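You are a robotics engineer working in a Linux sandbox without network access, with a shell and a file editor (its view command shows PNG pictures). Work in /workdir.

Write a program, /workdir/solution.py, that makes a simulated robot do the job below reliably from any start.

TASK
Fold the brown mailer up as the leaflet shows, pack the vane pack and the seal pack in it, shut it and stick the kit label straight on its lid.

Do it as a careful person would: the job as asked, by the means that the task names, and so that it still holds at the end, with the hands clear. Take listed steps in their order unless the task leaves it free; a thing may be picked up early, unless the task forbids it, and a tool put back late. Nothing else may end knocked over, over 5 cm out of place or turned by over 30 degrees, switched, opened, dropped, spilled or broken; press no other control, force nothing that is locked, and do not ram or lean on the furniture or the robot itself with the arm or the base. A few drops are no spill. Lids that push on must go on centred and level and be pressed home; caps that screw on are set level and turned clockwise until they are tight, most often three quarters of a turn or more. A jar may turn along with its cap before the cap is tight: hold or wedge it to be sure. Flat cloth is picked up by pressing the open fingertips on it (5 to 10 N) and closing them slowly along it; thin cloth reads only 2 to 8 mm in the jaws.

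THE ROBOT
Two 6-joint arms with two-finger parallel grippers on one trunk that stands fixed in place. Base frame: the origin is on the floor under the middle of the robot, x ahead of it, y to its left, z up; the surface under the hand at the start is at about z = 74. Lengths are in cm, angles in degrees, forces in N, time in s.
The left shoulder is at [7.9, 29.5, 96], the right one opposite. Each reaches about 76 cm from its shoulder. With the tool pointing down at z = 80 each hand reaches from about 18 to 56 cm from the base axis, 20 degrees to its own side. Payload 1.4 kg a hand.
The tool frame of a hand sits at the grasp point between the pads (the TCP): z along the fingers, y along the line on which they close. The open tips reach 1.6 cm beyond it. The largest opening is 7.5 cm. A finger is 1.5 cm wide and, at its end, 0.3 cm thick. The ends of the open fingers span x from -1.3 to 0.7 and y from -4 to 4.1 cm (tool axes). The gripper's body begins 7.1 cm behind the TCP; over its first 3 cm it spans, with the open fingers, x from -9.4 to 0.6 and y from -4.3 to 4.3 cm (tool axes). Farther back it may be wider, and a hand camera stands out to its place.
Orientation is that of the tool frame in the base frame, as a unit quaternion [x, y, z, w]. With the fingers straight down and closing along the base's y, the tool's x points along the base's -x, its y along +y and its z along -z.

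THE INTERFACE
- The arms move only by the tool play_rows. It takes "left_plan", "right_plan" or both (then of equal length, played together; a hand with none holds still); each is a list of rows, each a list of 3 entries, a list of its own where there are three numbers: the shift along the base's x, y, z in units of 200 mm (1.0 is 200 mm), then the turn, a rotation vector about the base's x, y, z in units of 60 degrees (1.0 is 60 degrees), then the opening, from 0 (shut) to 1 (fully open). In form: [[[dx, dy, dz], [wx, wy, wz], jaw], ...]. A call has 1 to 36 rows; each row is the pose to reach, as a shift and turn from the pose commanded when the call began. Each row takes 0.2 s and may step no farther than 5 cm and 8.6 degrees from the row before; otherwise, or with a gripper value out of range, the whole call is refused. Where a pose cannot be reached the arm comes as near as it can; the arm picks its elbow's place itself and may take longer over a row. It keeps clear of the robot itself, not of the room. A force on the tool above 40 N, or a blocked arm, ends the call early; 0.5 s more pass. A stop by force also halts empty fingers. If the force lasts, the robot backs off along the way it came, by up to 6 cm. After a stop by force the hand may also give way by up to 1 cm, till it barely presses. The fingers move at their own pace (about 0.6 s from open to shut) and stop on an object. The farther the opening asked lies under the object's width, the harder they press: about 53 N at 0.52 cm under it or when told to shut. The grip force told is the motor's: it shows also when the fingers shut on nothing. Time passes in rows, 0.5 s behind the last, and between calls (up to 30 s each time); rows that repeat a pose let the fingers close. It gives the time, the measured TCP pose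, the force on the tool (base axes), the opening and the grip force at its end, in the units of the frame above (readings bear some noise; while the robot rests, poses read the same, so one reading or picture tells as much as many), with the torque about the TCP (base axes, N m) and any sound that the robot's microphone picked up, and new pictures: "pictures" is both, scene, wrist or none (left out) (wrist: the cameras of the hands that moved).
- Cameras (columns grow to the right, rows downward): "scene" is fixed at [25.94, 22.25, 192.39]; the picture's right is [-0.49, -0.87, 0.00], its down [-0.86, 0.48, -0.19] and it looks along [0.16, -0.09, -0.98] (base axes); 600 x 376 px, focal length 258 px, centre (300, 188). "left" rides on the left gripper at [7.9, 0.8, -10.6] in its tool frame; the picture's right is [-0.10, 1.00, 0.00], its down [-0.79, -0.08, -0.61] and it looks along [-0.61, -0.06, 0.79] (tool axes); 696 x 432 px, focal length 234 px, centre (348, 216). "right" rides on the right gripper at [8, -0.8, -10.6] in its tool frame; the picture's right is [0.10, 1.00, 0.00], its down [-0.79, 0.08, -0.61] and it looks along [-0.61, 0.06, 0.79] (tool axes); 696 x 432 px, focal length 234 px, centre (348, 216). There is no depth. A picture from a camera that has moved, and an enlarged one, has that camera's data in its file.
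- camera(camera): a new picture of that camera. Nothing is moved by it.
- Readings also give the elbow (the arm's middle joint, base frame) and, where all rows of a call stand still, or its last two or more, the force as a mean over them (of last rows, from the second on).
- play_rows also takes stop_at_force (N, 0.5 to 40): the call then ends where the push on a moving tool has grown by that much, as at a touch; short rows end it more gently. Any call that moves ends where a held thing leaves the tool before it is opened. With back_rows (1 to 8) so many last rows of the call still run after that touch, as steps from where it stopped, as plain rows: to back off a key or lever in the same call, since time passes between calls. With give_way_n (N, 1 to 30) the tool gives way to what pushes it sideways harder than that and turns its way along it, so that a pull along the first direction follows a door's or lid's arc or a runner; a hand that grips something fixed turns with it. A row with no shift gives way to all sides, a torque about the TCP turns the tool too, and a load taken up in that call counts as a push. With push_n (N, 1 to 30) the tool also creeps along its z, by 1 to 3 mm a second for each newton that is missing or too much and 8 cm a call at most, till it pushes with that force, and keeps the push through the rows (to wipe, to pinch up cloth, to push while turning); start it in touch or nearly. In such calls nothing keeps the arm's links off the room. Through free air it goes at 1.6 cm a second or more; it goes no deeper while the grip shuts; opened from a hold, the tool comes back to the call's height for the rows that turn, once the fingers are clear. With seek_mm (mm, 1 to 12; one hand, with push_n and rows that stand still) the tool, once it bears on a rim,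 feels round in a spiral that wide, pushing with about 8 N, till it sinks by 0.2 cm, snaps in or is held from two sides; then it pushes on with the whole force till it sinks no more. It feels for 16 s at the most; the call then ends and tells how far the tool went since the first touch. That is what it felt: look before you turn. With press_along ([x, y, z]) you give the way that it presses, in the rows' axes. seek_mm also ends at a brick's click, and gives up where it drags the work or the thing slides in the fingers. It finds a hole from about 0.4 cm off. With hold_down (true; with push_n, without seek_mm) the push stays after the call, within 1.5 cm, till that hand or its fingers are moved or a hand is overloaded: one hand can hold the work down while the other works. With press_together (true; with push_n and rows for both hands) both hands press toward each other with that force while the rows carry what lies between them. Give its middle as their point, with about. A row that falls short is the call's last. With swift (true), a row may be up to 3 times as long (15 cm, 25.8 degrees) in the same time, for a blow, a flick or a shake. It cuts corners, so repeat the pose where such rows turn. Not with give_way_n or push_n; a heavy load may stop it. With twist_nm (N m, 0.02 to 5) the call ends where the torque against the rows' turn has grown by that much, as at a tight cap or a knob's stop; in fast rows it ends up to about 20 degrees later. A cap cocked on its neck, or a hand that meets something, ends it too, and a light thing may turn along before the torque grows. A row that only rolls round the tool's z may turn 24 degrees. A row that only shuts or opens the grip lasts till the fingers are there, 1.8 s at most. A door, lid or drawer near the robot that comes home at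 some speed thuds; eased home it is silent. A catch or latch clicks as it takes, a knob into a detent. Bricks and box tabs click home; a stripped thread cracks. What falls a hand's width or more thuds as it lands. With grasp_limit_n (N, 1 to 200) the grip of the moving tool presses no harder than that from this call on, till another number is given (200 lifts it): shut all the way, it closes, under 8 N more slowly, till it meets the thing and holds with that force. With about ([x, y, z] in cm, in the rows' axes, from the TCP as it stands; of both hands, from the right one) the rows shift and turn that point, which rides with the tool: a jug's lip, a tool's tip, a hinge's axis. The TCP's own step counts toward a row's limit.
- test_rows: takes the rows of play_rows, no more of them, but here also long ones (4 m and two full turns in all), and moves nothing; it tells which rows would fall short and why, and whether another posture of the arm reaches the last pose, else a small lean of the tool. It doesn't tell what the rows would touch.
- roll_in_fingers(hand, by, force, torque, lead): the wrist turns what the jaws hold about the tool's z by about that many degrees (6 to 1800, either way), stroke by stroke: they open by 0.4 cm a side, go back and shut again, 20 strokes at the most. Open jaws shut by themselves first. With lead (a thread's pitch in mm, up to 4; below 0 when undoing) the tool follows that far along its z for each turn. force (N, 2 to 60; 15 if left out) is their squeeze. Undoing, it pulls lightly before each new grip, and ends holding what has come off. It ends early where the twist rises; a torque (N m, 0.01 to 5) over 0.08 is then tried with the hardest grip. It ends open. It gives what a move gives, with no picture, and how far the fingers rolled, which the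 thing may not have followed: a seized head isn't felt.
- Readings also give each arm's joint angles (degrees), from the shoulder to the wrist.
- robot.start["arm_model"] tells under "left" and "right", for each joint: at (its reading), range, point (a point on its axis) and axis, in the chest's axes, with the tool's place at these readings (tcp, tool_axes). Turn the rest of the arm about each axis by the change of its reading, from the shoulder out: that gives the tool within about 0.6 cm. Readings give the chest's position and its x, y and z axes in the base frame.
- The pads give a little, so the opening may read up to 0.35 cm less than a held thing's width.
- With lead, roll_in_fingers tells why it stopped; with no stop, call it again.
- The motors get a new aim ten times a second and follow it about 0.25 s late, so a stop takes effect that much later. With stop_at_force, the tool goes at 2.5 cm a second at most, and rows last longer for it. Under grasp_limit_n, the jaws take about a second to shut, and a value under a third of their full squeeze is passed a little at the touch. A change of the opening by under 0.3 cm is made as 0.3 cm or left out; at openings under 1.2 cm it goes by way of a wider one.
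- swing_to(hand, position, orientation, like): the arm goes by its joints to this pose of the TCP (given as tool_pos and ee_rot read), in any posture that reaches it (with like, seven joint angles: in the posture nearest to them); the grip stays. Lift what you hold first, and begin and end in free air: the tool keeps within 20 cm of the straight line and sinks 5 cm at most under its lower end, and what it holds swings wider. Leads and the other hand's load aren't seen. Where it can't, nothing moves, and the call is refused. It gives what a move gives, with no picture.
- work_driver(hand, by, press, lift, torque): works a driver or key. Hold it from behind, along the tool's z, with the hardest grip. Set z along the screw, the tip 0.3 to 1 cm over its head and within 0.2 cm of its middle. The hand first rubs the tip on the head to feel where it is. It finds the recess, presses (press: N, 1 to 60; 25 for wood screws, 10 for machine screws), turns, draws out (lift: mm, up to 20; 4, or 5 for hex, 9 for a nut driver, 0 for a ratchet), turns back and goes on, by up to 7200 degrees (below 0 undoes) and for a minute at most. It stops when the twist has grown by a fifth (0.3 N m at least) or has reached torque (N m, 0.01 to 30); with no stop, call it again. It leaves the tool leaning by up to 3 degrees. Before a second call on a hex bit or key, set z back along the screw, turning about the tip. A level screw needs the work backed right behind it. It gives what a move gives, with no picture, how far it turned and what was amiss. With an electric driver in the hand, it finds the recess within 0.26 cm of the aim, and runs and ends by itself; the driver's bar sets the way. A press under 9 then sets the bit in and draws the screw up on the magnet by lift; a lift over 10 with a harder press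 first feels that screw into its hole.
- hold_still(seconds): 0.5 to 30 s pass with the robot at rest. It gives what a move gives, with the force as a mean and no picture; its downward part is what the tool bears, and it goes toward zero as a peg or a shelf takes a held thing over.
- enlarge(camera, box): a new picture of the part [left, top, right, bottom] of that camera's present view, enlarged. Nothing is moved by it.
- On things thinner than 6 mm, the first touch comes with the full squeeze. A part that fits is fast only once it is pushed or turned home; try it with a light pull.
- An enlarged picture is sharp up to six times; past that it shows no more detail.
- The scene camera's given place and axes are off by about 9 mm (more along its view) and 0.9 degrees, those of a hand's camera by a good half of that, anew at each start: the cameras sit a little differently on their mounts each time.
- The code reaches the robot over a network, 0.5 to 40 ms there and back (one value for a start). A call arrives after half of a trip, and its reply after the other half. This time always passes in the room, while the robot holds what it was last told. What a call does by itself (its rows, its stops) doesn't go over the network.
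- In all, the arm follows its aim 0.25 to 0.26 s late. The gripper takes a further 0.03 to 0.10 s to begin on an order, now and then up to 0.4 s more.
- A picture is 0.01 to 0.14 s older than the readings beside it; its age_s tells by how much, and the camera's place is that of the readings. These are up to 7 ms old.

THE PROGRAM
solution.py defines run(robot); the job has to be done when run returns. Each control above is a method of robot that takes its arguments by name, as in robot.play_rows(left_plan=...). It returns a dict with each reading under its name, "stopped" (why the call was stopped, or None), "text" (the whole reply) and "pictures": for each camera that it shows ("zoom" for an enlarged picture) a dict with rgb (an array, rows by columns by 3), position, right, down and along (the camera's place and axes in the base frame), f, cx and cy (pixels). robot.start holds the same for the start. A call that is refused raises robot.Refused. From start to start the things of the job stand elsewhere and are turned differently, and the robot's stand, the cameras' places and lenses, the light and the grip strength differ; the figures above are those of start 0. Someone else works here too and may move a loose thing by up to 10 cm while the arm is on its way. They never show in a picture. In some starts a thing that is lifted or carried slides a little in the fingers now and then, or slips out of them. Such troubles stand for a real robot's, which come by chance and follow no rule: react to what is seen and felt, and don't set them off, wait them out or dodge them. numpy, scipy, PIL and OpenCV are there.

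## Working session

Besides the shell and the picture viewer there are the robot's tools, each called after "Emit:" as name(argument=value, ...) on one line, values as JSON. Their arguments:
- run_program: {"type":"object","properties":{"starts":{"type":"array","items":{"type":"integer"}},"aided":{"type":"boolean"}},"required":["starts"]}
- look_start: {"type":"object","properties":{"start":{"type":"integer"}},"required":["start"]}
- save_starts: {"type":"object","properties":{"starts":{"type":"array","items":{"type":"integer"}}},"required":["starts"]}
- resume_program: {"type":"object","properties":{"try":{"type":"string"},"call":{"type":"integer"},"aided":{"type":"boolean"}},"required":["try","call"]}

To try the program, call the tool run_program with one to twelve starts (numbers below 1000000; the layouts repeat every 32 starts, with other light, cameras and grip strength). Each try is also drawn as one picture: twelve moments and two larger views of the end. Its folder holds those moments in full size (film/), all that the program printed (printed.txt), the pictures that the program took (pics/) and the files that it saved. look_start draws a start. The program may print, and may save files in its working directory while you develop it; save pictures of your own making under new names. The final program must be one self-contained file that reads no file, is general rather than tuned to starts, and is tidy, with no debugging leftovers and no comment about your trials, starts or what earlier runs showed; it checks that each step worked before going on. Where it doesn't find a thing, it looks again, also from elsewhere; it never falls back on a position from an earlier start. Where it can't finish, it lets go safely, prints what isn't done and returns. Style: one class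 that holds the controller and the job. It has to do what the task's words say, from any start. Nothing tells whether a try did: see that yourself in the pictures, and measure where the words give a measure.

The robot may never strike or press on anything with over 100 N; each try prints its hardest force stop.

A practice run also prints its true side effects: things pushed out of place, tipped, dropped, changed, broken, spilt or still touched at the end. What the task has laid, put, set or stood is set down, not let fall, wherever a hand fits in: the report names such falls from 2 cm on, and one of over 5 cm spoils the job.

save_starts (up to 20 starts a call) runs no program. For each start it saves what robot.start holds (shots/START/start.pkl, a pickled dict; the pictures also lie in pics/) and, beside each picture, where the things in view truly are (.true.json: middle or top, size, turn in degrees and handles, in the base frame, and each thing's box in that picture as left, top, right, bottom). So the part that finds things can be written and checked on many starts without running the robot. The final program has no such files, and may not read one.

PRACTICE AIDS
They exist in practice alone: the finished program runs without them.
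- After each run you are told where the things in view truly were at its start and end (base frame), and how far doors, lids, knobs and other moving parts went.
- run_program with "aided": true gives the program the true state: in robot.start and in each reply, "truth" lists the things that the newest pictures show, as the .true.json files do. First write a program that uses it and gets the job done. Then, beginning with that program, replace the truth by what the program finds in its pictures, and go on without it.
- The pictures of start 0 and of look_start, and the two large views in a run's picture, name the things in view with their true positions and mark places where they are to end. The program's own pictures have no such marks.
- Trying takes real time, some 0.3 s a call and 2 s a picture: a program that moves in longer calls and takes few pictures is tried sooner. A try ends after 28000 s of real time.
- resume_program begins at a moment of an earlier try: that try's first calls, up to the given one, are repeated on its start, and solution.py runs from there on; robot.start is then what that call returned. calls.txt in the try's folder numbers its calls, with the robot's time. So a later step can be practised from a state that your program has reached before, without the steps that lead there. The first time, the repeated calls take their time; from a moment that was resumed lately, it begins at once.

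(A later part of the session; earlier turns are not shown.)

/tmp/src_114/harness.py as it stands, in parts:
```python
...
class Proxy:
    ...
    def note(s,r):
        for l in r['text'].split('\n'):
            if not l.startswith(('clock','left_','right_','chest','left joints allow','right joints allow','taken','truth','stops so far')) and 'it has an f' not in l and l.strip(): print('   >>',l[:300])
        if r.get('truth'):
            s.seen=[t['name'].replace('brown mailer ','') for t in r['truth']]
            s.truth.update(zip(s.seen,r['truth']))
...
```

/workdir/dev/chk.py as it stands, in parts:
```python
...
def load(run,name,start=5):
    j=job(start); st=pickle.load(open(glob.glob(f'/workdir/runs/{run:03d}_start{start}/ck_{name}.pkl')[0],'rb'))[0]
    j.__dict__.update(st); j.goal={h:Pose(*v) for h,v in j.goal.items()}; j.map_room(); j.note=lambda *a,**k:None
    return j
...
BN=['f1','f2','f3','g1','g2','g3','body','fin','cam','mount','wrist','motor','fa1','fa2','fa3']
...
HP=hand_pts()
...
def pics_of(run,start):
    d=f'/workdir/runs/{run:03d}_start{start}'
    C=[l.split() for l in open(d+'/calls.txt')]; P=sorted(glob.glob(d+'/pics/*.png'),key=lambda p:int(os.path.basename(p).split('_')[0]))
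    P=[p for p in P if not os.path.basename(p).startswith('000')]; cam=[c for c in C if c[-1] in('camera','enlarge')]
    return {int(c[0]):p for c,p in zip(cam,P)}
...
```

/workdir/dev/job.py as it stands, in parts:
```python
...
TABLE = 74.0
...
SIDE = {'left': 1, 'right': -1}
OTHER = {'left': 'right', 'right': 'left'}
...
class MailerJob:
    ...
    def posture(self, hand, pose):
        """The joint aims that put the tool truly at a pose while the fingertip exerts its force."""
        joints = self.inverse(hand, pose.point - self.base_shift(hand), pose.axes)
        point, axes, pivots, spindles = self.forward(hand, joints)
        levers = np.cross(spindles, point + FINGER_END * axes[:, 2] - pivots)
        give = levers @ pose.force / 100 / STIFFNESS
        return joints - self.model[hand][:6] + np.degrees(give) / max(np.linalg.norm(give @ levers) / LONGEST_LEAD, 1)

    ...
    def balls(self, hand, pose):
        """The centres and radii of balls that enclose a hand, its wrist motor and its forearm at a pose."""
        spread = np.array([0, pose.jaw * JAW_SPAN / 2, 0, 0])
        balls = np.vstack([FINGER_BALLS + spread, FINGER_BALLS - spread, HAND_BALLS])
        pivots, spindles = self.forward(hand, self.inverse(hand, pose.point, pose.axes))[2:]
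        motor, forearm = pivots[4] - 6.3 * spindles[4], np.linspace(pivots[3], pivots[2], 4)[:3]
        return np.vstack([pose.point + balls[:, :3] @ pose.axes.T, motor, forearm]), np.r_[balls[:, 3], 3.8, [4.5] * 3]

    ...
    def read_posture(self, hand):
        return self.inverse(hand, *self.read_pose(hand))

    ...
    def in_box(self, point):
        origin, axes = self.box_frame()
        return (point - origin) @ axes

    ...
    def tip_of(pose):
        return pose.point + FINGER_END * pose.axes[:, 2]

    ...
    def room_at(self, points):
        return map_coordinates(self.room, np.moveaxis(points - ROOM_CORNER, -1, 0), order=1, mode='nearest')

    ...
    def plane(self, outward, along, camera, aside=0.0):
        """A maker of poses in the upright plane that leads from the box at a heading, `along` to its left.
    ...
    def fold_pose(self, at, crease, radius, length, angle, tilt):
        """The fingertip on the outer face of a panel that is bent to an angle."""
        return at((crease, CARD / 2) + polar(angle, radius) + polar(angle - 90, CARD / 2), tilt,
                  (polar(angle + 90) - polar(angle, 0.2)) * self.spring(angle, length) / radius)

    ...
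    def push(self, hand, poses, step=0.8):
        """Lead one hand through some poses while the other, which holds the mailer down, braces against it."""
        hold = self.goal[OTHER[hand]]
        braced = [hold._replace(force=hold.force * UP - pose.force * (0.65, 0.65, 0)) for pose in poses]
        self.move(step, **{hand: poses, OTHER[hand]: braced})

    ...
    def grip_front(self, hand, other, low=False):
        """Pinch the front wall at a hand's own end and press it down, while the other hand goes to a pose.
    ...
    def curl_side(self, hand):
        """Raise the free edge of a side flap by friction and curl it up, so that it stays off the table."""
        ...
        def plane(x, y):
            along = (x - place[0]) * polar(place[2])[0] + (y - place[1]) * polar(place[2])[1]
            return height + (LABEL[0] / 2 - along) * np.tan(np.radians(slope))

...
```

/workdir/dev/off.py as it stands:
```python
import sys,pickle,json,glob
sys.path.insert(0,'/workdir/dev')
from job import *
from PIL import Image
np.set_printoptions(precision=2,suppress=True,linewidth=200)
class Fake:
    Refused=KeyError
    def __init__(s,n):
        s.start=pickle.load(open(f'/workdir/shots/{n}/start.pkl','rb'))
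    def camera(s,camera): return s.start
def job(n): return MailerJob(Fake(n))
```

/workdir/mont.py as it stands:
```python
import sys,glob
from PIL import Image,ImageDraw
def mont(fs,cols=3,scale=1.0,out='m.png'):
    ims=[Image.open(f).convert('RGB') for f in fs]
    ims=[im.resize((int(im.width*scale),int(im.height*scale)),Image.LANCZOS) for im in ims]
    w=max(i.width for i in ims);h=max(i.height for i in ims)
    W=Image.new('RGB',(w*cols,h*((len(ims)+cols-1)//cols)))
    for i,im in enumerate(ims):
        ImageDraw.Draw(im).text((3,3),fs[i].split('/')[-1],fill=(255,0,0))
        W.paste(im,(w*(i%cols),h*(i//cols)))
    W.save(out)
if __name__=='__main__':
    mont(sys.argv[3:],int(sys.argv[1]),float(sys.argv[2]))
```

```bash
cd /workdir; cat src/h_shut.py src/i_label.py src/harness.py mk.py; ls; cat s.sh v.sh ed.py
```

```text
    # ------------------------------------------------------------------ shutting the lid

    def shut_lid(self, hand):
        """Take the lid's front crease between the jaws, lead the flap in behind the front wall, and press the lid home.

        The other hand backs the box; it is the flap's spring against the front wall that keeps the lid shut.
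        """
        side, other, rest = -SIDE[hand], OTHER[hand], self.angle('flap')
        at = self.plane(-90, 0, side, 30)
        backing = self.box_pose((0, 6.9, 4.6), 90 + 68 * side, (-51 * side, 20))

        def crease(angle):
            return (-6.15, 6.65) + polar(90 - angle, 11.95)

        def on_flap(angle, bend):
            return crease(angle) + polar(90 - angle - bend, 3.6) + polar(180 - angle - bend, 0.15)

        def on_lid(angle, back=3.6):
            return crease(angle) + polar(-90 - angle, back) + polar(180 - angle, 0.15)

        def bending(angle, bend):
            tip = on_flap(angle, bend)
            return self.astride(at, tip, tip - (5.5, 0), polar(heading((-6.15, 6.65) - tip), 0.17 * max(bend - rest, 0)))

        def wedge(angle, bend=116, push=7):
            return self.astride(at, on_flap(angle, bend), on_lid(angle, np.interp(angle, (10, 35), (2.2, 3.6))),
                                polar(-90 - angle, push) + polar(-angle, self.spring(angle, 17.4) / 11))

        def pressed(angle, force):
            return self.astride(at, on_lid(angle) + polar(0.5 * angle - 45, 7), on_lid(angle), (0, -force))

        def backed(poses, step=0.7):
            outward = self.box_frame()[1][:, 1]
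            self.move(step, **{hand: poses, other: [backing._replace(force=-outward * max(pose.force @ outward - 1, 0)) for pose in poses]})

        self.approach(**{hand: self.shifted(bending(0, rest), 3 * UP), other: self.shifted(backing, self.box_frame()[1] @ (0, 2.5, 0))})
        self.trim(hand, other)
        backed([bending(0, rest)])
        self.note('touch', hand, other)
        backed([bending(12 * share, rest + share * (116 - rest)) for share in np.linspace(0.2, 1, 5)])
        self.note('bent', hand, other)
        backed([wedge(angle) for angle in range(14, 39, 6)])
        self.note('38', hand, other)
        backed([wedge(angle) for angle in range(44, 63, 6)])
        self.note('62', hand, other)
        backed([wedge(68, 114), wedge(73, 110, 5)])
        self.note('73', hand, other)
        backed([pressed(73, 4), pressed(80, 6), pressed(86, 7), pressed(91, 10)])
        self.note('90', hand, other)
        self.move(**{other: self.shifted(backing, self.box_frame()[1] @ (0, 2.5, 0))})
        self.wait(20)
        self.note('90', hand)
        self.withdraw(hand, 8)
        self.note('off', hand)
        self.creased('lid', 89, 3)
        self.creased('flap', 91, 1)

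    def crease_flap(self):
        """Pinch the flap from above and turn it far forward while the lid leans back, so that the flap stays bent."""
        at, start = self.plane(90, -3, -1, 45), (self.angle('flap'), -self.angle('lid'))
        bend, lean, rest = 118, 52, 64

        def bent(angle, back, jaw=0.0, radius=3.0):
            return at((6.15, 6.65) + polar(90 - back, 11.95) + polar(90 - back + angle, radius), back - angle, jaw=jaw, face=0)

        self.grip_front('left', bent(*start, 0.8, 7.5), low=True)
        self.push('right', [bent(*start, 0.8)], 1.5)
        self.pinch('right', 'flap')
        self.push('right', [bent(*angles) for angles in np.linspace(start, (bend, lean), 11)[1:]], 1.2)
        self.wait(5)
        self.note('bent', 'right')
        self.push('right', [bent(*angles) for angles in np.linspace((bend, lean), (rest, -8), 6)[1:]], 1.2)
        self.push('right', [bent(rest, 0)] + [bent(rest, 0, 0.5)] * 3 + [bent(rest, 0, 0.5, 8)], 2)
        self.note('let go', 'right')
        self.release_front('left')
        self.creased('flap', rest)
        self.creased('lid', 0, 5)

    def fold_wing(self, hand):
        """Sweep a wing forward with one finger, then pinch it flat to the lid, so that it stays turned in."""
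        side = -SIDE[hand]

        def swept(angle, share=1.0, radius=4.3, width=5.5):
            along, normal = (np.r_[polar(way), 0] * (side, -1, 0) for way in (angle, angle - 90))
            lean = share * np.interp(angle, (0, 30, 60, 90, 120), (0, 1.7, 2, 1.2, 0)) + polar(self.angle('lid'), 5.35)[1]
            tip = (8.7 * side, 6.2 - lean + width / 2, 12) + radius * along + 0.5 * normal
            force = share * self.spring(angle, 11) / radius * -normal * (1, angle < 90, 0)
            return self.box_pose(tip, 90 - 90 * side, (54 * side, -4), width / JAW_SPAN, force)

        self.creased(hand + ' wing', self.angle(hand + ' wing'))
        self.grip_front(OTHER[hand], swept(-25, 0, 8), low=True)
        self.push(hand, [swept(-25, 0, 4.7)] + [swept(angle, 1, 4.7) for angle in range(0, 31, 15)], 1)
        self.note('30', hand)
        self.push(hand, [swept(angle) for angle in range(45, 61, 15)], 1)
        self.note('60', hand)
        self.push(hand, [swept(angle) for angle in range(75, 106, 15)], 1)
        self.note('105', hand)
        self.push(hand, [swept(120, width=5), swept(135, width=4.3), swept(150, 0.5, width=3.2)], 1)
        self.push(hand, [swept(176, 0, 3.6, 0.6)._replace(jaw=0.0)] * 3)
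        self.wait(3)
        self.note('flat', hand)
        pinched = self.opening(hand) > 0.45
        self.push(hand, [swept(150, 0, width=3.2), swept(120, 0, width=5), swept(90, 0), swept(60, 0, 6)], 1.5)
        self.release_front(OTHER[hand])
        self.note('wing', hand)
        self.creased(hand + ' wing', 97 if pinched else 45)

    # ------------------------------------------------------------------ the label

    def label_pose(self, place, grip, shift, slope, jaw=0.0):
        """The right hand's pose on the loose end of a label that lies at (x, y, yaw).

        `grip` tells how far the fingers point aside of the label's length, and their roll. The pinched end is
        shifted, and turned by the rotation vector `slope`, in the label's axes.
        """
        aside, roll = grip
        axes = turn(z=place[2])
        tip = (*place[:2], TABLE) + axes @ np.add((-3.6, -2.4 * np.sign(aside), 0), shift)
        return self.pose(tip, axes @ turn(*slope) @ turn(z=aside) @ turn(y=90) @ turn(z=roll), jaw)

    def label_pick(self, place, grip, tilt, way):
        """The poses in which the jaws take the label from the feeder: beside it, on it, and two that peel it off."""
        slope = (*polar(grip[0] + 90, tilt), 0)
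        return [self.label_pose(place, grip, (*shift, LABEL[2] + height), slope, jaw) for shift, height, jaw in
                ((polar(way, -3.2), 0.1, 0.36), ((0, 0), 0.1, 0.36), ((-1, 0), 3, 0.0), ((-0.5, 0), 8, 0.0))]

    def plan_label_pick(self):
        """The flattest way in which the right hand can take the label: the arguments for label_pick."""
        place, options = self.things['label'], []
        for aside, roll, tilt in product(range(-90, 91, 15), (-90, 90), range(15, 51, 5)):
            if aside * np.sign(roll) > 45:
                continue
            for way in (0, 90 * np.sign(aside)):
                poses = self.label_pick(place, (aside, roll), tilt, way)
                balls = [self.balls('right', pose) for pose in poses[:2]]
                ease = min(*(self.margin('right', pose) / 4 for pose in poses[:3]), self.margin('right', poses[3]) / 3 + 1,
                           *((self.room_at(centres) - radii)[2 * len(FINGER_BALLS):].min() for centres, radii in balls))
                options.append((12 * min(ease, 1.5) + min(ease, 4) - tilt - 0.08 * abs(aside), (aside, roll), tilt, way))
        return max(options)[1:]

    def pick_label(self, plan):
        """Pinch the label's loose end and peel it off the feeder."""
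        place = self.things['label']
        beside, on, *peeled = self.label_pick(place, *plan)
        self.travel(right=beside)
        self.trim('right')
        self.check(self.label_shift(place, LABEL[2], 1.5) is not None, 'the label is not where it was')
        self.move(step=1, right=on)
        self.move(dwell=4, right=on._replace(jaw=0.0))
        self.put_back = partial(self.return_label, beside, on, peeled)
        self.note('pinched', 'right')
        self.move(step=0.8, right=peeled)

    def return_label(self, beside, on, peeled):
        """Lay the held label back on the feeder."""
        self.travel(7.0, right=peeled[1])
        self.move(step=0.8, right=[peeled[0], on._replace(jaw=0.0)] + [on] * 4 + [beside])

    def label_goal(self):
        """The label's place (x, y, yaw) on the lid."""
        origin, axes = self.box_frame()
        return np.r_[(origin + axes @ (2, 0.15, 0))[:2], self.model['box'][2] + 90]

    def label_shift(self, place, height, within, slope=0.0):
        """How far (x, y, yaw) the label is from a place; None if it doesn't show within so many cm of it.

        `height` is that of its far edge, from which it slopes up.
        """
        def plane(x, y):
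            along = (x - place[0]) * polar(place[2])[0] + (y - place[1]) * polar(place[2])[1]
            return height + (LABEL[0] / 2 - along) * np.tan(np.radians(slope))

        if self.rehearsal is not None:
            return np.zeros(3)
        size = (polar(slope, LABEL[0])[0], LABEL[1], plane)
        for camera in ('scene', *HANDS):
            picture = self.picture(camera, (*place[:2], TABLE + height) if camera == 'scene' else None, 26)
            found, score = self.find_rectangle(picture, place, 2 * within, size, self.whiteness)
            shift = found + (*polar(place[2], (LABEL[0] - size[0]) / -2), 0) - place
            shift[2] = wrap(shift[2], 180)
            print('label', camera, shift, score)  # debug
            if score > 0.33 and np.linalg.norm(shift[:2]) < within and abs(shift[2]) < 10 * within:
                return shift
        return None

    def laid(self, place, grip, slope, lift=0.0, jaw=0.0):
        """The pose that holds the label's end up, so that it slopes down to the lid with its far edge in place."""
        ahead, height = (8.6, LID_TOP + lift) - polar(-slope, 8.55)
        return self.label_pose(place, grip, (ahead, 0, height), (0, 22, 0), jaw)

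    def follow_box(self):
        """Find the shut mailer again from above, with the hands where they are; return the label's place on it."""
        if self.rehearsal is None:
            self.locate(self.picture('scene', self.box_frame()[0], 44))
        return self.label_goal()

    def lay_label(self, grip):
        """Lay the held label on the lid, far edge first, and anew while it lies askew; return the place aimed at."""
        place = self.label_goal()
        self.travel(7.0, right=self.laid(place, grip, 33, 2))
        self.trim('right')
        self.note('hover', 'right')
        shift = self.label_shift(place, LID_TOP + 2, 4, 33)
        error = 0 if shift is None else shift * (np.abs(shift) > (1.5, 1.5, 12))
        for tries_left in range(3, -1, -1):
            place = self.follow_box() - error
            self.move(step=0.8, right=self.laid(place, grip, 33, 2))
            self.move(step=0.5, right=[self.laid(place, grip, slope) for slope in (33, 26, 20, 14, 9)])
            self.note('laid', 'right')
            goal = self.follow_box()
            shift = self.label_shift(goal, LID_TOP, 3, 7)
            if not tries_left or shift is None or (np.abs(shift) < (0.6, 0.6, 2.5)).all():
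                break
            error = goal + shift - place
            self.dab(-5.5, 0, 10)
            self.move(step=0.6, right=[self.laid(place, grip, *rise) for rise in ((20, 0), (33, 0), (40, 1), (33, 3))])
            self.note('peeled', 'right', 'left')
            self.move(step=0.6, left=[self.dab_pose(-5.5, 0, lift) for lift in (0, 3)])
            self.park('left')
        return place

    def stick_label(self, grip):
        """Lay the held label on the lid, and hold it down while the fingers leave it."""
        loose = self.laid(self.lay_label(grip), grip, 9, 0.6, 0.2)
        self.dab(2, 3, 8)
        self.put_back = None
        self.note('held', 'right', 'left')
        self.move(dwell=3, right=loose)
        self.move(step=0.5, right=self.shifted(loose, -4 * loose.axes[:, 2]))
        self.move(right=self.shifted(self.goal['right'], 5 * UP))
        self.move(step=1, left=self.dab_pose(2, 3, 2))

    def dab_pose(self, x, y, lift=0.0, force=0.0):
        """The left fingertip on or over a point of the shut lid."""
        origin, axes = self.box_frame()
        return self.pose(origin + axes @ (x, y, LID_TOP + lift), tool_axes(0, (-5, 25)), force=-force * UP)

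    def dab(self, x, y, force):
        """Bring the left fingertip down on a point of the shut lid."""
        self.travel(left=self.dab_pose(x, y, 3))
        self.move(step=0.6, left=[self.dab_pose(x, y), self.dab_pose(x, y, force=force)])

    def press_label(self):
        """Press the label on all over, from its far edge to the near one."""
        self.travel(left=self.dab_pose(2, 4.2, 2))
        for y in np.linspace(4.4, -4.1, 7):
            self.move(step=0.8, left=[self.dab_pose(x, y, *press) for x in (2, -0.6, 4.6)
                                      for press in ((1.2, 0), (0, 0), (0, 8), (0, 8), (0, 0), (1.2, 0))])
        self.withdraw('left', 5)
        self.look()
        self.check(self.is_labelled(1.0), 'it does not lie straight')

    def label_lid(self):
        """Turn the mailer to suit the grip that the feeder allows, and bring the label over."""
        self.find('label')
        plan = self.plan_label_pick()
        print('plan', plan)  # debug
        self.arrange(partial(self.stick_label, plan[0]), (43, 9, -18 - plan[0][0]))
        self.pick_label(plan)
        self.stick_label(plan[0])
        self.park('right')

    def is_labelled(self, within=2.5):
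        return self.label_shift(self.label_goal(), LID_TOP, within) is not None

# ---- development harness
import sys,pickle,base64,traceback,time
from PIL import Image
np.set_printoptions(precision=2,suppress=True,linewidth=200)
class Refused(Exception): pass
sys.modules['__main__'].__dict__.setdefault('Refused',Refused)
class Proxy:
    def __init__(s,r):
        s._r=r; s.start=r.start; s.Refused=r.Refused; s.n=0; s.truth={}; s.log=[]; s.note(r.start)
    def note(s,r):
        for l in r['text'].split('\n'):
            if not l.startswith(('clock','left_','right_','chest','left joints allow','right joints allow','taken','truth','stops so far')) and 'it has an f' not in l and l.strip(): print('   >>',l[:300])
        if r.get('truth'):
            s.seen=[t['name'].replace('brown mailer ','') for t in r['truth']]
            s.truth.update(zip(s.seen,r['truth']))
    def __getattr__(s,k):
        f=getattr(s._r,k)
        def g(**a):
            r=f(**a); s.n+=1; s.note(r); return r
        return g
TN={'front':'front wall','back':'back wall','lid':'lid','flap':'tuck flap'}
for _s in HANDS:
    TN.update({_s+' front ear':_s+' front ear',_s+' back ear':_s+' back ear',_s+' wing':_s+' lid wing',_s+' outer':_s+' outer wall',_s+' top':_s+' wall top',_s+' inner':_s+' inner wall'})
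def short(n): return n if ' ' not in n else ''.join(w[0] for w in n.split())
def angles(j,names=None):
    r=j.robot
    if not r.truth: return ''
    t=r.truth['brown mailer']
    return ' '.join(f"{short(n)}={r.truth[TN[n]]['now']:.0f}"+('' if TN[n] in r.seen else '?') for n in (names or TN) if TN[n] in r.truth and (names or abs(r.truth[TN[n]]['now'])>1 and not(j.spread.get(n,9)<.5 and abs(r.truth[TN[n]]['now']-90)<7)))+f" box {t['centre'][:2]} {t['yaw']} tilt {t['tilt']}"
def show(j,tag='',hands=(),cam='scene',names=None):
    if cam: j.robot.camera(camera=cam)
    print(f"{j.readings['clock']:.0f} #{j.robot.n} {tag}",angles(j,names),*[f"{h[0]} {j.in_box(j.fingertip(h))} want {j.in_box(j.goal[h].point+1.6*j.goal[h].axes[:,2])} F {np.array(j.readings[h+'_contact_force'])@j.box_frame()[1]} w {j.opening(h)}" for h in hands])
def overlay(j,pic,name):
    o=pic['rgb'].copy()
    for c in j.faces()[1::2]:
        rim=np.concatenate([np.linspace(a,b,8) for a,b in zip(c,np.roll(c,-1,0))]); u,d=j.project(pic,rim)
        if (d>1).sum()>1: cv2.polylines(o,[np.round((u[d>1]-.5)*8).astype(np.int32)],True,(255,0,0),1,cv2.LINE_AA,3)
    Image.fromarray(o).save(name)
def checkpoint(j,name):
    j.readings=j.robot.hold_still(seconds=0.5)
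    st={k:v for k,v in j.__dict__.items() if k not in('robot','readings','edges','room','surface','troubles','overview') and not callable(v)}
    for k in('goal',): st[k]={h:tuple(p) for h,p in st[k].items()}
    pickle.dump((st,j.robot.n,j.robot.truth),open(f'ck_{name}.pkl','wb')); print(f'CHECKPOINT {name} call {j.robot.n} clock {j.readings["clock"]}')
def run(robot):
    sys.stdout=open('out.txt','w',buffering=1); t0=time.time()
    p=Proxy(robot); j=MailerJob(p); j.note=lambda t,*h,**k: j.rehearsal is None and show(j,t,h,**k)
    if STATE:
        st,p.n,tr=pickle.loads(base64.b64decode(STATE)); st['model']=j.model|st['model']; st.pop('troubles',0); p.truth=tr|p.truth; p.seen=[]; j.__dict__.update(st); j.goal={h:Pose(*v) for h,v in j.goal.items()}; j.map_room()
    try: experiment(j)
    except Exception: e=sys.exc_info(); print('EXC',repr(e[1])[:200],[(f.name,f.lineno) for f in traceback.extract_tb(e[2])][1:])
    print('real',round(time.time()-t0),'cpu',round(time.process_time()))
def draw_balls(j,name,pic,hands=HANDS):
    o=cv2.resize(pic['rgb'],None,fx=1.5,fy=1.5,interpolation=cv2.INTER_CUBIC)
    for h in hands:
        c,r=j.balls(h,Pose(*j.true_pose(h,j.read_posture(h)),j.opening(h)/7.5,None)); u,d=j.project(pic,c)
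        for a,b,e in zip(u,d,r):
            if b>3: cv2.circle(o,(int(a[0]*1.5),int(a[1]*1.5)),int(1.5*e*pic['f']/b),(255,0,0),1,cv2.LINE_AA)
    Image.fromarray(o).save(name)
def view_pose(j,hand,eye,target):
    eye,target=(j.box_frame()[0]+j.box_frame()[1]@v for v in(eye,target))
    al=(target-eye)/np.linalg.norm(target-eye); s=SIDE[hand]
    C=np.column_stack([(-.1*s,1,0),(-.79,-.08*s,-.61),(-.61,-.06*s,.79)]); u,_,v=np.linalg.svd(C); C=u@v
    r=np.cross(al,UP+(1e-3,0,0)); r/=np.linalg.norm(r); card=KDTree(j.card_points()); o=[]
    for a in range(0,360,15):
        R=turn(*a*al)@np.column_stack([r,np.cross(al,r),al])@C.T
        p=Pose(eye-R@(7.9,.8*s,-10.6),R,1.0,np.zeros(3)); c,rr=j.balls(hand,p)
        o.append((min(j.ease(hand,p),(card.query(c)[0]-rr).min(),(c[:,2]-rr).min()-TABLE,j.gap((c,rr),j.balls(OTHER[hand],j.goal[OTHER[hand]]))-4,5)-.002*abs(wrap(a)),a,p))
    e,a,p=max(o,key=lambda t:t[0]); print('view ease',round(e,1),'spin',a); return p
import sys,glob,base64,pickle,re
class Refused(Exception): pass
s=''.join(open(f).read() for f in sorted(glob.glob('src/[a-y]_*.py')))
open('dev/job.py','w').write(s)
if len(sys.argv)==1:
    s=''.join(l for l in s.splitlines(True) if not l.lstrip().startswith('self.note(') and not l.rstrip().endswith('# debug'))+open('src/z_run.py').read()
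else:
    st=''
    if len(sys.argv)>2:
        r,_,k=sys.argv[2].partition(':')
        f,=glob.glob(f'runs/{int(r):03d}_start{k or "*"}/ck_{sys.argv[3]}.pkl'); b=open(f,'rb').read(); st=base64.b64encode(b).decode(); print('resume',f.split('/')[1],'call',pickle.loads(b)[1])
    s+=open('src/harness.py').read()+open('dev/stages.py').read()+f'STATE={st!r}\n'+open('dev/'+sys.argv[1]+'.py').read()
compile(s,'s','exec'); open('solution.py','w').write(s)
dev
dump.py
ed.py
geo.py
lint.py
m.png
m.sh
mk.py
mk.sh
mont.py
ms.sh
o.sh
pics
runs
s.sh
shots
solution.py
src
start0
v.sh
#!/bin/bash
# summary of a run folder: steps, troubles
for d in runs/$1*/; do echo "$d $(tail -1 $d/out.txt)"; grep -E "^=====|^Trouble|^Not done|^EXC|^LOOK" $d/out.txt | sed -E 's/^===== (putting|raising|turning in|locking|packing|creasing|shutting|sticking) the /\n/; s/ clock / @/; s/^LOOK ([0-9]+).*/L\1/; s/^Trouble with [^:]*: /!/' | tr '\n' ' ' | sed -E 's/  +/ | /g' | cut -c1-${2:-1500}; echo; done
#!/bin/bash
# v.sh run_start from_pattern nlines [width]
grep -v "^CHECKPOINT\|^stray 0" runs/$1/out.txt | grep -A${3:-20} -m1 -- "$2" | sed -E "s/ tilt 0//; s/  +/ /g; s/\[ /[/g; s/ \]/]/g; s/; the commanded pose is now the measured one//; s/ (${5:-zzz})=[-0-9?\/]+//g" | cut -c1-${4:-200}
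import glob
def rep(old,new):
    fs=[f for f in glob.glob('/workdir/src/*.py') if old in open(f).read()]
    assert len(fs)==1 and open(fs[0]).read().count(old)==1,(old[:60],fs)
    s=open(fs[0]).read(); open(fs[0],'w').write(s.replace(old,new))
def put(text):
    """replace (or append to file given by last use) methods by name"""
    import re
    for m in re.finditer(r'(?ms)^((?:    @staticmethod\n)?    def (\w+)\(.*?)(?=^    @staticmethod|^    def |\Z)',text):
        body,name=m.group(1).rstrip()+'\n',m.group(2)
        for f in sorted(glob.glob('/workdir/src/[a-y]_*.py')):
            s=open(f).read(); k=re.search(r'(?ms)^(?:    @staticmethod\n)?    def '+name+r'\(.*?\n(?=\n    @staticmethod|\n    def |\n+    # ---|\n*\Z)',s)
            if k: open(f,'w').write(s[:k.start()]+body+s[k.end():]); break
        else:
            f=put.file; s=open(f).read().rstrip()+'\n\n'+body; open(f,'w').write(s); print('added',name,'to',f)
put.file='/workdir/src/g_fold.py'
def drop(*names):
    import re
    for name in names:
        for f in sorted(glob.glob('/workdir/src/[a-y]_*.py')):
            s=open(f).read(); k=re.search(r'(?ms)^(?:    @staticmethod\n)?    def '+name+r'\(.*?\n(?=\n    @staticmethod|\n    def |\n+    # ---|\n*\Z)',s)
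            if k: open(f,'w').write(s[:k.start()].rstrip('\n')+'\n'+s[k.end():]); break
        else: print('no',name)
```

```bash
cd /workdir; cat dev/x22.py; cat dev/stages.py | head -80; cat m.sh ms.sh; ./s.sh 114
```

```text
def experiment(j): whole(j)
def key(what): return '_'.join(w for w in what.split() if w not in('the','in','wall','pack','on','turning','putting','raising','locking','sticking','creasing','shutting'))
class Stop(BaseException): pass
def whole(j,last=None):
    """the job with a checkpoint after every look and step"""
    if not hasattr(j,'passed'): j.passed=[]; j.looks=0
    achieve,look,survey=j.achieve,j.look,j.survey
    def ach(what,*a,**k):
        if what in j.passed: return
        print('=====',what,f"clock {j.readings['clock']:.0f}"); achieve(what,*a,**k); j.passed.append(what); checkpoint(j,key(what))
        if key(what)==last: raise Stop
    def lk():
        if j.rehearsal is not None: return
        look(); j.looks+=1; t=j.robot.truth
        for i,p in enumerate(j.__dict__.pop('pictures')): overlay(j,p,f'look{j.looks:02d}_{i}.jpg')
        b=t['brown mailer']; e=j.model['box']-(*b['centre'][:2],b['yaw']); e[2]=wrap(e[2])
        print(f"LOOK {j.looks} #{j.robot.n} box {j.model['box'].round(1)} err {e.round(1)}",*[f"{short(n)}={j.angle(n):.0f}/{t[TN[n]]['now']:.0f}" for n in TN if TN[n] in t and (abs(j.angle(n)-t[TN[n]]['now'])>4 or (j.spread.get(n,0)>1 and abs(j.angle(n))>4))])
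        checkpoint(j,f'look{j.looks}')
    def sur():
        if 'survey' in j.passed: return
        survey(); j.passed.append('survey'); print('things',j.things); checkpoint(j,'survey')
    j.achieve,j.look,j.survey=ach,lk,sur
    if 'putting the vane pack aside' in j.passed and 'putting the seal pack aside' in j.passed: j.clear_packs=lambda:None
    try: j.work()
    except Stop: pass
    j.note('END')
#!/bin/bash
export OMP_NUM_THREADS=1 OPENBLAS_NUM_THREADS=1
echo $@ | tr ' ' '\n' | xargs -P 2 -I{} sh -c 'python dev/mock.py q {} > /tmp/mock_{}.txt 2>&1'
#!/bin/bash
for i in $@; do echo "$i: $(grep -E '^place' /tmp/mock_$i.txt | tr -d '[].' | tr -s ' ' | sed 's/place//' | tr '\n' '|') $(grep -E '^Trouble|^Not|Error' /tmp/mock_$i.txt | sort | uniq -c | cut -c1-150) $(tail -1 /tmp/mock_$i.txt)"; done
runs/114_start10/ real 1270 cpu 112
 seal pack aside @54 L1 | vane pack aside @83 L2 | back wall @129 L3 L4 L5 L6 L7 L8 L9 | front wall @427 L10 L11 | left ears @524 L12 L13 | left side @632 L14 | right ears @703 L15 L16 | right side @812 L17 !a move has been stopped. L18 !a move has been stopped. L19 !the jaws have missed the front. L20 !the jaws have missed the front. L21 !the jaws have missed the front. L22 !a move has been stopped. L23 Not done: locking the right side, and all after it (it has not worked in several tries). 

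runs/114_start11/ real 1977 cpu 170
 seal pack aside @56 | vane pack aside @57 L1 | back wall @84 L2 L3 L4 L5 L6 L7 L8 L9 L10 | front wall @432 L11 L12 L13 | left ears @553 L14 L15 | left side @662 L16 | right ears @745 L17 L18 | right side @855 L19 L20 | vane pack @957 L21 | seal pack @992 L22 | flap @1026 L23 | left wing @1070 L24 L25 | right wing @1148 L26 | lid @1189 L27 L28 | label on @1286 L29 L30 L31 L32 

runs/114_start6/ real 2034 cpu 168
 vane pack aside @53 L1 | seal pack aside @102 L2 | back wall @132 L3 L4 L5 L6 L7 L8 L9 | front wall @434 L10 L11 | left ears @528 L12 L13 | left side @633 L14 | right ears @717 L15 L16 | right side @825 L17 L18 | vane pack @945 L19 | seal pack @977 L20 | flap @1007 L21 | left wing @1054 L22 L23 | right wing @1129 L24 L25 | lid @1203 L26 | label on @1263 L27 L28 L29 L30 L31 

runs/114_start7/ real 1880 cpu 144
 seal pack aside @53 L1 | vane pack aside @96 L2 | back wall @125 L3 L4 L5 L6 | front wall @351 L7 L8 | left ears @445 L9 L10 | left side @551 L11 | right ears @624 L12 L13 | right side @731 L14 L15 | vane pack @866 L16 | seal pack @900 L17 | flap @931 L18 | left wing @977 L19 | right wing @1017 L20 L21 | lid @1092 L22 L23 | label on @1185 L24 L25 L26 L27 
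```

```bash
cd /workdir; ./v.sh 114_start10 "===== turning in the right ears" 75 230 "lid|flap|lw|rw|lo|lt|li|lfe|lbe"
```

```text
===== turning in the right ears clock 703
here [41.66 -1.82 -90.48] -2.6
place [41. 8. -90.] 2.4
carry front left [3.71 3.7 3.44]
717 #394 pinch front rfe=-23 rbe=-25 box [41.0, -1.8] -90.0 l [-0.2 -6.38 3.36] want [0. -6.18 3.8] F [-1.38 -2.21 -0.4] w 0.2
LOOK 15 #403 box [40.5 7.9 -89.8] err [0.4 0. -0.8] rfe=-21/-23 rbe=-28/-25
744 #408 pinch front rfe=-23 rbe=-25? box [40.2, 7.9] -89.0 l [-5.98 -6.41 3.96] want [-6. -6.15 4.3] F [-0.2 1.3 1.9] w 0.26
765 #419 ear rfe=98 rbe=-25 box [40.4, 8.2] -89.0 r [12.55 -3.11 0.94] want [12.31 -2.81 1.4] F [-1.09 1.9 -2.1] w 0.0
788 #430 ear rfe=78 rbe=91 box [40.3, 8.2] -89.0 r [12.47 2.5 1.04] want [12.31 2.81 1.4] F [-0.41 -4. -0.4] w 0.0
793 #432 squared rfe=78 rbe=91 box [40.2, 8.1] -89.0 r [13.24 8.1 3.05] want [13. 8.5 3.5] F [-0.11 -2.9 -0.1] w 0.0
LOOK 16 #443 box [40.5 8.1 -89.7] err [0.4 0.1 -0.7] back=88/89 rfe=90/86 rbe=91/91
===== locking the right side clock 812
here [40.47 8.06 -89.71] -0.2
place [39. 0. -96.] 2.5
carry front right [3.73 3.73 3.73]
826 #449 pinch front back=89 rfe=86 rbe=91 box [39.7, 8.0] -89.0 r [3.2 -6.49 3.28] want [3. -6.18 3.8] F [1.89 -1.11 0.4] w 0.2
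LOOK 17 #458 box [38.5 -0. -96.3] err [0.3 0.1 -0.3] back=89/89 rfe=90/86 rbe=94/91
852 #463 pinch front back=89 rfe=86 rbe=91 box [38.0, 0.0] -95.0 l [-6.01 -6.58 4.11] want [-6. -6.15 4.3] F [-1.13 0.18 0.3] w 0.26
860 #468 caught back=89 rfe=86 rbe=91 box [38.0, 0.0] -95.0 r [23.31 -0.16 0.18] want [23.6 -0. 0.23] F [6.85 -1.86 2.6] w 0.0
863 #470 47 back=89? rfe=86 rbe=91 ro=15 rt=14 ri=13 box [38.1, 0.0] -95.0 r [21.37 0.15 6.41] want [21.3 0. 6.66] F [2.87 -1.39 -1.6] w 0.0
871 #474 curled back=89 rfe=86 rbe=91 ro=2 rt=43 box [38.1, 0.0] -95.0 r [23.24 -0.02 0.98] want [23.17 0. 1.25] F [-1.28 -4.77 4.3] w 0.0
 >> stopped in row 7 (right hand): the force on the tool passed its limit at 40 N (the readings are from after the stop)
Trouble with locking the right side: a move has been stopped.
LOOK 18 #485 box [38.4 -0.1 -95.4] err [0.2 0. -0.4] back=88/89 rfe=90/86 rbe=94/91 rt=45/42
here [38.44 -0.06 -95.44] 3.3
896 #490 pinch front back=89 rfe=86 rbe=91? ro=2 rt=42 box [38.2, -0.1] -95.0 l [-6.41 -6.38 3.95] want [-6. -6.15 4.3] F [-0.32 1.28 1.5] w 0.24
 >> stopped in row 9 (right hand): the force on the tool passed its limit at 40 N (the readings are from after the stop)
Trouble with locking the right side: a move has been stopped.
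LOOK 19 #502 box [38.5 0.1 -96.3] err [0.3 -0. -0.3] back=88/89 rfe=90/86 rbe=94/91 rt=45/42
here [38.49 0.08 -96.26] 3.8
923 #507 pinch front back=89? rfe=86 rbe=91 ro=2 rt=42 box [40.2, -3.8] -95.0 l [-4.73 -3.78 6.79] want [-6. -6.15 4.3] F [-1.48 -1.17 11.4] w 0.0
Trouble with locking the right side: the jaws have missed the front.
LOOK 20 #517 box [38.7 -1.5 -97.6] err [0.3 -0. -0.6] back=88/89 rfe=90/86 rbe=95/91 rt=44/42
here [38.71 -1.52 -97.58] 3.6
946 #522 pinch front back=89? rfe=86 rbe=91 ro=2 rt=42 box [40.6, -5.5] -97.0 l [-4.82 -3.66 6.8] want [-6. -6.15 4.3] F [-2.89 -2.5 10.3] w 0.0
Trouble with locking the right side: the jaws have missed the front.
LOOK 21 #532 box [39.1 -3.5 -98.3] err [0.3 -0. -0.3] back=88/89 rfe=90/86 rbe=95/91 rt=44/42
here [39.09 -3.51 -98.28] 3.7
971 #537 pinch front back=89 rfe=86 rbe=91 ro=2 rt=42 box [40.8, -7.5] -99.0 l [-4.8 -3.59 6.84] want [-6. -6.15 4.3] F [-2.53 -0.67 10.] w 0.0
Trouble with locking the right side: the jaws have missed the front.
LOOK 22 #547 box [39.5 -5.4 -99.3] err [0.2 0. -0.3] back=89/89 rfe=90/86 rbe=95/91 rt=43/42
here [39.49 -5.39 -99.3] 3.7
 >> stopped in row 1 (left hand): the force on the tool passed its limit at 40 N (the readings are from after the stop)
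Trouble with locking the right side: a move has been stopped.
LOOK 23 #562 box [41.2 -9.6 -100.4] err [0.2 -0. -0.4] back=88/89 rfe=90/86 rbe=95/91 rt=43/42
Not done: locking the right side, and all after it (it has not worked in several tries).
1015 #569 END back=89 rfe=86 rbe=91 ro=2 rt=42 box [41.0, -9.6] -100.0
real 1270 cpu 112
```

```bash
cd /workdir; cat dev/chk.py; ls runs/114_start10 | head -100; sed -n 470,492p runs/114_start10/calls.txt | cut -c1-260
```

```text
import sys,pickle,glob; sys.path.insert(0,'/workdir/dev')
from off import *
from job import *
np.set_printoptions(precision=2,suppress=True,linewidth=200)
import __main__
class Refused(Exception): pass
__main__.Refused=Refused
def load(run,name,start=5):
    j=job(start); st=pickle.load(open(glob.glob(f'/workdir/runs/{run:03d}_start{start}/ck_{name}.pkl')[0],'rb'))[0]
    j.__dict__.update(st); j.goal={h:Pose(*v) for h,v in j.goal.items()}; j.map_room(); j.note=lambda *a,**k:None
    return j
def setup(j,box=None,**ang):
    if box is not None: j.model['box']=np.array(box,float)
    for k,v in ang.items():
        for n in PANELS:
            if n==k.replace('_',' ') or n.endswith(' '+k.replace('_',' ')): j.model[n]=np.array([float(v)])
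def dense(j,names):
    pts=[];fr=j.panel_frames()
    for i,(n,p) in enumerate(PANELS.items()):
        if n in names:
            o=np.array(p.outline,np.float32); g=np.stack(np.meshgrid(np.arange(-24,24,.5),np.arange(-14,31,.5)),-1).reshape(-1,2)
            g=[(x,y,.15) for x,y in g if cv2.pointPolygonTest(o,(float(x),float(y)),False)>=0]
            pts.append(np.array(g)@fr[0][i].T+fr[1][i])
    return np.concatenate(pts)
def check(j,f,obst=(),verbose=True):
    seq=j.rehearse(f); cur={}; out=[]
    P=dense(j,obst) if obst else None
    for h,p in seq:
        cur[h]=Pose(*j.forward(h,j.posture(h,p)+j.model[h][:6])[:2],p.jaw,p.force); g=j.gap(*[j.balls(k,cur[k]) for k in HANDS]) if len(cur)==2 else 99
        c,r=j.balls(h,p); o=j.gap((c,r),(P,np.zeros(len(P)))) if obst else 99
        out.append((j.margin(h,p),g,(j.room_at(c)-r).min(),o,(c[6:,2]-r[6:]).min()-TABLE))
        if verbose: print(h[0],j.in_box(j.tip_of(p)),'margin gap room card table',np.array(out[-1]),j.posture(h,p).round())
    return np.min(out,0)
BN=['f1','f2','f3','g1','g2','g3','body','fin','cam','mount','wrist','motor','fa1','fa2','fa3']
def worst(j,f,obst=()):
    seq=j.rehearse(f); cur={}; W={}
    P=dense(j,obst) if obst else None
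    def put(k,v,h,p,b=''):
        if k not in W or v<W[k][0]: W[k]=(v,f"{h[0]}{j.in_box(j.tip_of(p)).round().astype(int)}{b}")
    for h,p in seq:
        cur[h]=Pose(*j.forward(h,j.posture(h,p)+j.model[h][:6])[:2],p.jaw,p.force)
        if len(cur)==2:
            A,B=[j.balls(k,cur[k]) for k in HANDS]; G=np.linalg.norm(A[0][:,None]-B[0],axis=2)-A[1][:,None]-B[1]; i,k=np.unravel_index(G.argmin(),G.shape); put('gap',G.min(),h,p,BN[i]+'/'+BN[k])
        c,r=j.balls(h,p); put('margin',j.margin(h,p),h,p); v=j.room_at(c)-r; put('room',v.min(),h,p,BN[v.argmin()])
        if obst: v=KDTree(P).query(c)[0]-r; put('card_'+h[0],v.min(),h,p,BN[v.argmin()])
        v=c[6:,2]-r[6:]-TABLE; put('table',v.min(),h,p,BN[6+v.argmin()])
    return ' | '.join(f'{k} {v:.1f} {s}' for k,(v,s) in W.items())
def hand_pts(jaw=0):
    P=[]
    for d in np.arange(0,8.8,.7):
        for x in np.arange(0.7,-0.76-0.95*d,-.7):
            for s in(-1,1): P.append((x,s*(jaw*3.75+.3+.21*d),1.6-d))
    for d in (8.7,10.2,11.7):
        for x in np.linspace(-9.4,.6,11):
            for y in np.linspace(-4.6,4.6,9): P.append((x,y,1.6-d))
    for d in (13,15,17):
        for x in np.linspace(-8,-.8,6):
            for y in (-3.5,0,3.5): P.append((x,y,1.6-d))
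    return np.array(P)
HP=hand_pts()
def clear(j,h,p,tree):
    c,r=j.balls(h,p); Q=p.point+(HP if p.jaw==0 else hand_pts(p.jaw))@p.axes.T
    return min(tree.query(Q)[0].min(),(tree.query(c[8:])[0]-r[8:]).min()), min(Q[Q.shape[0]//3:,2].min()-TABLE,(c[8:,2]-r[8:]).min()-TABLE)
import json,os
from PIL import Image
def pics_of(run,start):
    d=f'/workdir/runs/{run:03d}_start{start}'
    C=[l.split() for l in open(d+'/calls.txt')]; P=sorted(glob.glob(d+'/pics/*.png'),key=lambda p:int(os.path.basename(p).split('_')[0]))
    P=[p for p in P if not os.path.basename(p).startswith('000')]; cam=[c for c in C if c[-1] in('camera','enlarge')]
    return {int(c[0]):p for c,p in zip(cam,P)}
def getpic(j,p,camera='scene'):
    d=json.load(open(p[:-4]+'.json')); return j.prepared(camera,dict(d,rgb=np.array(Image.open(p).convert('RGB'))))
calls.txt
ck_back.pkl
ck_front.pkl
ck_left_ears.pkl
ck_left_side.pkl
ck_look1.pkl
ck_look10.pkl
ck_look11.pkl
ck_look12.pkl
ck_look13.pkl
ck_look14.pkl
ck_look15.pkl
ck_look16.pkl
ck_look17.pkl
ck_look18.pkl
ck_look19.pkl
ck_look2.pkl
ck_look20.pkl
ck_look21.pkl
ck_look22.pkl
ck_look23.pkl
ck_look3.pkl
ck_look4.pkl
ck_look5.pkl
ck_look6.pkl
ck_look7.pkl
ck_look8.pkl
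ck_look9.pkl
ck_right_ears.pkl
ck_seal_aside.pkl
ck_survey.pkl
ck_vane_aside.pkl
film
film.png
look01_0.jpg
look01_1.jpg
look01_2.jpg
look02_0.jpg
look02_1.jpg
look02_2.jpg
look03_0.jpg
look03_1.jpg
look03_2.jpg
look04_0.jpg
look04_1.jpg
look04_2.jpg
look05_0.jpg
look05_1.jpg
look05_2.jpg
look06_0.jpg
look06_1.jpg
look06_2.jpg
look07_0.jpg
look07_1.jpg
look07_2.jpg
look08_0.jpg
look08_1.jpg
look08_2.jpg
look09_0.jpg
look09_1.jpg
look09_2.jpg
look10_0.jpg
look10_1.jpg
look10_2.jpg
look11_0.jpg
look11_1.jpg
look11_2.jpg
look12_0.jpg
look12_1.jpg
look12_2.jpg
look13_0.jpg
look13_1.jpg
look13_2.jpg
look14_0.jpg
look14_1.jpg
look14_2.jpg
look15_0.jpg
look15_1.jpg
look15_2.jpg
look16_0.jpg
look16_1.jpg
look16_2.jpg
look17_0.jpg
look17_1.jpg
look17_2.jpg
look18_0.jpg
look18_1.jpg
look18_2.jpg
look19_0.jpg
look19_1.jpg
look19_2.jpg
look20_0.jpg
look20_1.jpg
look20_2.jpg
look21_0.jpg
look21_1.jpg
look21_2.jpg
look22_0.jpg
look22_1.jpg
look22_2.jpg
470 863.5 s camera
471 866.2 s play_rows
472 868.3 s hold_still
473 871.0 s play_rows
474 871.1 s camera
475 873.0 s play_rows
476 874.1 s play_rows
477 875.4 s play_rows
478 876.6 s play_rows
479 877.9 s play_rows
480 883.1 s play_rows
481 883.1 s enlarge
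482 884.1 s hold_still
483 884.2 s camera
484 885.2 s hold_still
485 885.2 s camera
486 887.5 s hold_still
487 893.5 s play_rows
488 893.5 s enlarge
489 894.7 s play_rows
490 896.4 s play_rows
491 897.5 s play_rows
492 899.9 s play_rows
```

```bash
cd /workdir; cat > /tmp/a.py <<'E'
import sys; sys.path.insert(0,'dev')
from chk import *
j=load(114,'look17',10)
print(j.model['right'],j.model['left'])
at=j.plane(0,0,-1,25)
for pl in ((23,1.5),(19,1.2),(17,1.15),(15.2,1.1)):
    p=at(pl,55); c,r=j.balls('right',p)
    Q=p.point+HP@p.axes.T
    print(pl,j.posture('right',p).round(),'tip',j.in_box(j.tip_of(p)),dict(zip(BN,(c[:,2]-r-TABLE).round(1))),Q[:,2].min()-TABLE,(j.room_at(c)-r).round(1))
for a in range(22,93,10):
    p=j.fold_pose(at,9.8,5,12.5,a,55);print(a,j.posture('right',p).round(),j.in_box(j.tip_of(p)))
P=pics_of(114,10); print(P[474],P[470],P[481])
E
python /tmp/a.py; python mont.py 2 1 runs/114_start10/film/*.png >/dev/null 2>&1; ls runs/114_start10/film
```

```text
[-0.55 -0.35  2.13 -1.86  0.25  1.1  -0.17 -0.02 -0.05 -0.66  0.09 -0.28 -0.36 -0.28  0.02] [ 0.16 -0.2   1.69 -2.07  1.03 -2.18  0.39 -0.06 -0.23 -0.32  0.14  0.93 -0.04 -0.32 -0.27]
(23, 1.5) [-18.  39. 145. -30. -55.  14.] tip [23.17  0.    1.25] {'f1': np.float64(0.9), 'f2': np.float64(1.7), 'f3': np.float64(2.7), 'g1': np.float64(0.9), 'g2': np.float64(1.7), 'g3': np.float64(2.7), 'body': np.float64(3.6), 'fin': np.float64(4.6), 'cam': np.float64(3.2), 'mount': np.float64(5.5), 'wrist': np.float64(6.8), 'motor': np.float64(10.9), 'fa1': np.float64(13.8), 'fa2': np.float64(22.1), 'fa3': np.float64(30.4)} 0.838826059872332 [11.   9.5  8.1 11.   9.5  8.1  9.5  6.2  3.4  7.1  8.6  9.4  5.9  8.6 14.9]
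(19, 1.2) [ -9.  41. 148. -45. -50.  27.] tip [19.17  0.    0.95] {'f1': np.float64(0.6), 'f2': np.float64(1.4), 'f3': np.float64(2.4), 'g1': np.float64(0.6), 'g2': np.float64(1.4), 'g3': np.float64(2.4), 'body': np.float64(3.3), 'fin': np.float64(4.3), 'cam': np.float64(2.9), 'mount': np.float64(5.2), 'wrist': np.float64(6.5), 'motor': np.float64(11.5), 'fa1': np.float64(12.9), 'fa2': np.float64(21.2), 'fa3': np.float64(29.6)} 0.5388260598723349 [12.9 10.8  8.4 12.9 10.8  8.4  9.1  5.7  3.9  7.5  9.   9.2  5.1  8.  14.5]
(17, 1.15) [ -4.  42. 149. -51. -47.  32.] tip [17.17  0.    0.9 ] {'f1': np.float64(0.5), 'f2': np.float64(1.4), 'f3': np.float64(2.4), 'g1': np.float64(0.5), 'g2': np.float64(1.4), 'g3': np.float64(2.4), 'body': np.float64(3.2), 'fin': np.float64(4.2), 'cam': np.float64(2.8), 'mount': np.float64(5.1), 'wrist': np.float64(6.4), 'motor': np.float64(11.8), 'fa1': np.float64(12.5), 'fa2': np.float64(20.9), 'fa3': np.float64(29.3)} 0.48882605987233774 [14.2 11.8  9.1 14.2 11.8  9.1  9.1  5.5  4.1  7.7  9.2  9.4  4.9  7.7 14.3]
(15.2, 1.1) [  0.  43. 149. -55. -44.  36.] tip [15.37  0.    0.85] {'f1': np.float64(0.5), 'f2': np.float64(1.3), 'f3': np.float64(2.3), 'g1': np.float64(0.5), 'g2': np.float64(1.3), 'g3': np.float64(2.3), 'body': np.float64(3.2), 'fin': np.float64(4.2), 'cam': np.float64(2.8), 'mount': np.float64(5.1), 'wrist': np.float64(6.4), 'motor': np.float64(12.0), 'fa1': np.float64(12.2), 'fa2': np.float64(20.6), 'fa3': np.float64(29.0)} 0.43882605987232637 [15.5 12.9  9.9 15.5 12.9  9.9  9.4  5.7  4.3  7.9  9.3  9.6  4.8  7.6 14.1]
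22 [  2.  41. 149. -56. -44.  38.] [14.66 -0.    1.64]
32 [  3.  38. 149. -54. -44.  39.] [14.29 -0.    2.43]
42 [  4.  36. 150. -54. -43.  41.] [13.79  0.    3.14]
52 [  6.  34. 150. -53. -43.  42.] [13.17  0.    3.75]
62 [  8.  33. 150. -52. -42.  43.] [12.45  0.    4.25]
72 [  9.  32. 150. -52. -40.  45.] [11.66  0.    4.61]
82 [ 11.  32. 149. -52. -39.  46.] [10.82 -0.    4.83]
92 [ 13.  32. 149. -52. -37.  47.] [ 9.95 -0.    4.91]
/workdir/runs/114_start10/pics/519_right.png /workdir/runs/114_start10/pics/515_right.png /workdir/runs/114_start10/pics/527_zoom.png
00_0s.png
01_33s.png
02_81s.png
03_154s.png
04_246s.png
05_354s.png
06_467s.png
07_537s.png
08_612s.png
09_765s.png
10_883s.png
11_1015s.png
```

```bash
cd /workdir; cat > dev/x23.py <<'E'
def experiment(j):
    hand='right'
    at = j.plane(90 + 90 * SIDE[hand], 0, SIDE[hand], 12)
    j.grip_front(OTHER[hand], at((24.5, 4), -5))
    j.curl_side(hand)
    at = j.plane(90 + 90 * SIDE[hand], 0, SIDE[hand], 25)
    for x,z in ((21,1.35),(20,1.27),(19,1.2),(18.3,1.2),(17.6,1.15),(17,1.15),(16.3,1.1),(15.6,1.1)):
        j.push(hand,[at((x,z),55)],1)
        j.note(f'x {x}',hand,cam='right' if x in (19,17) else None)
        print('   torque',j.readings['right_ft_torque'],'lack',(j.posture(hand,j.goal[hand])-j.read_posture(hand)).round(1))
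    j.note('end',hand)
E
python mk.py x23 114:10 look17
```

```text
resume 114_start10 call 459
```

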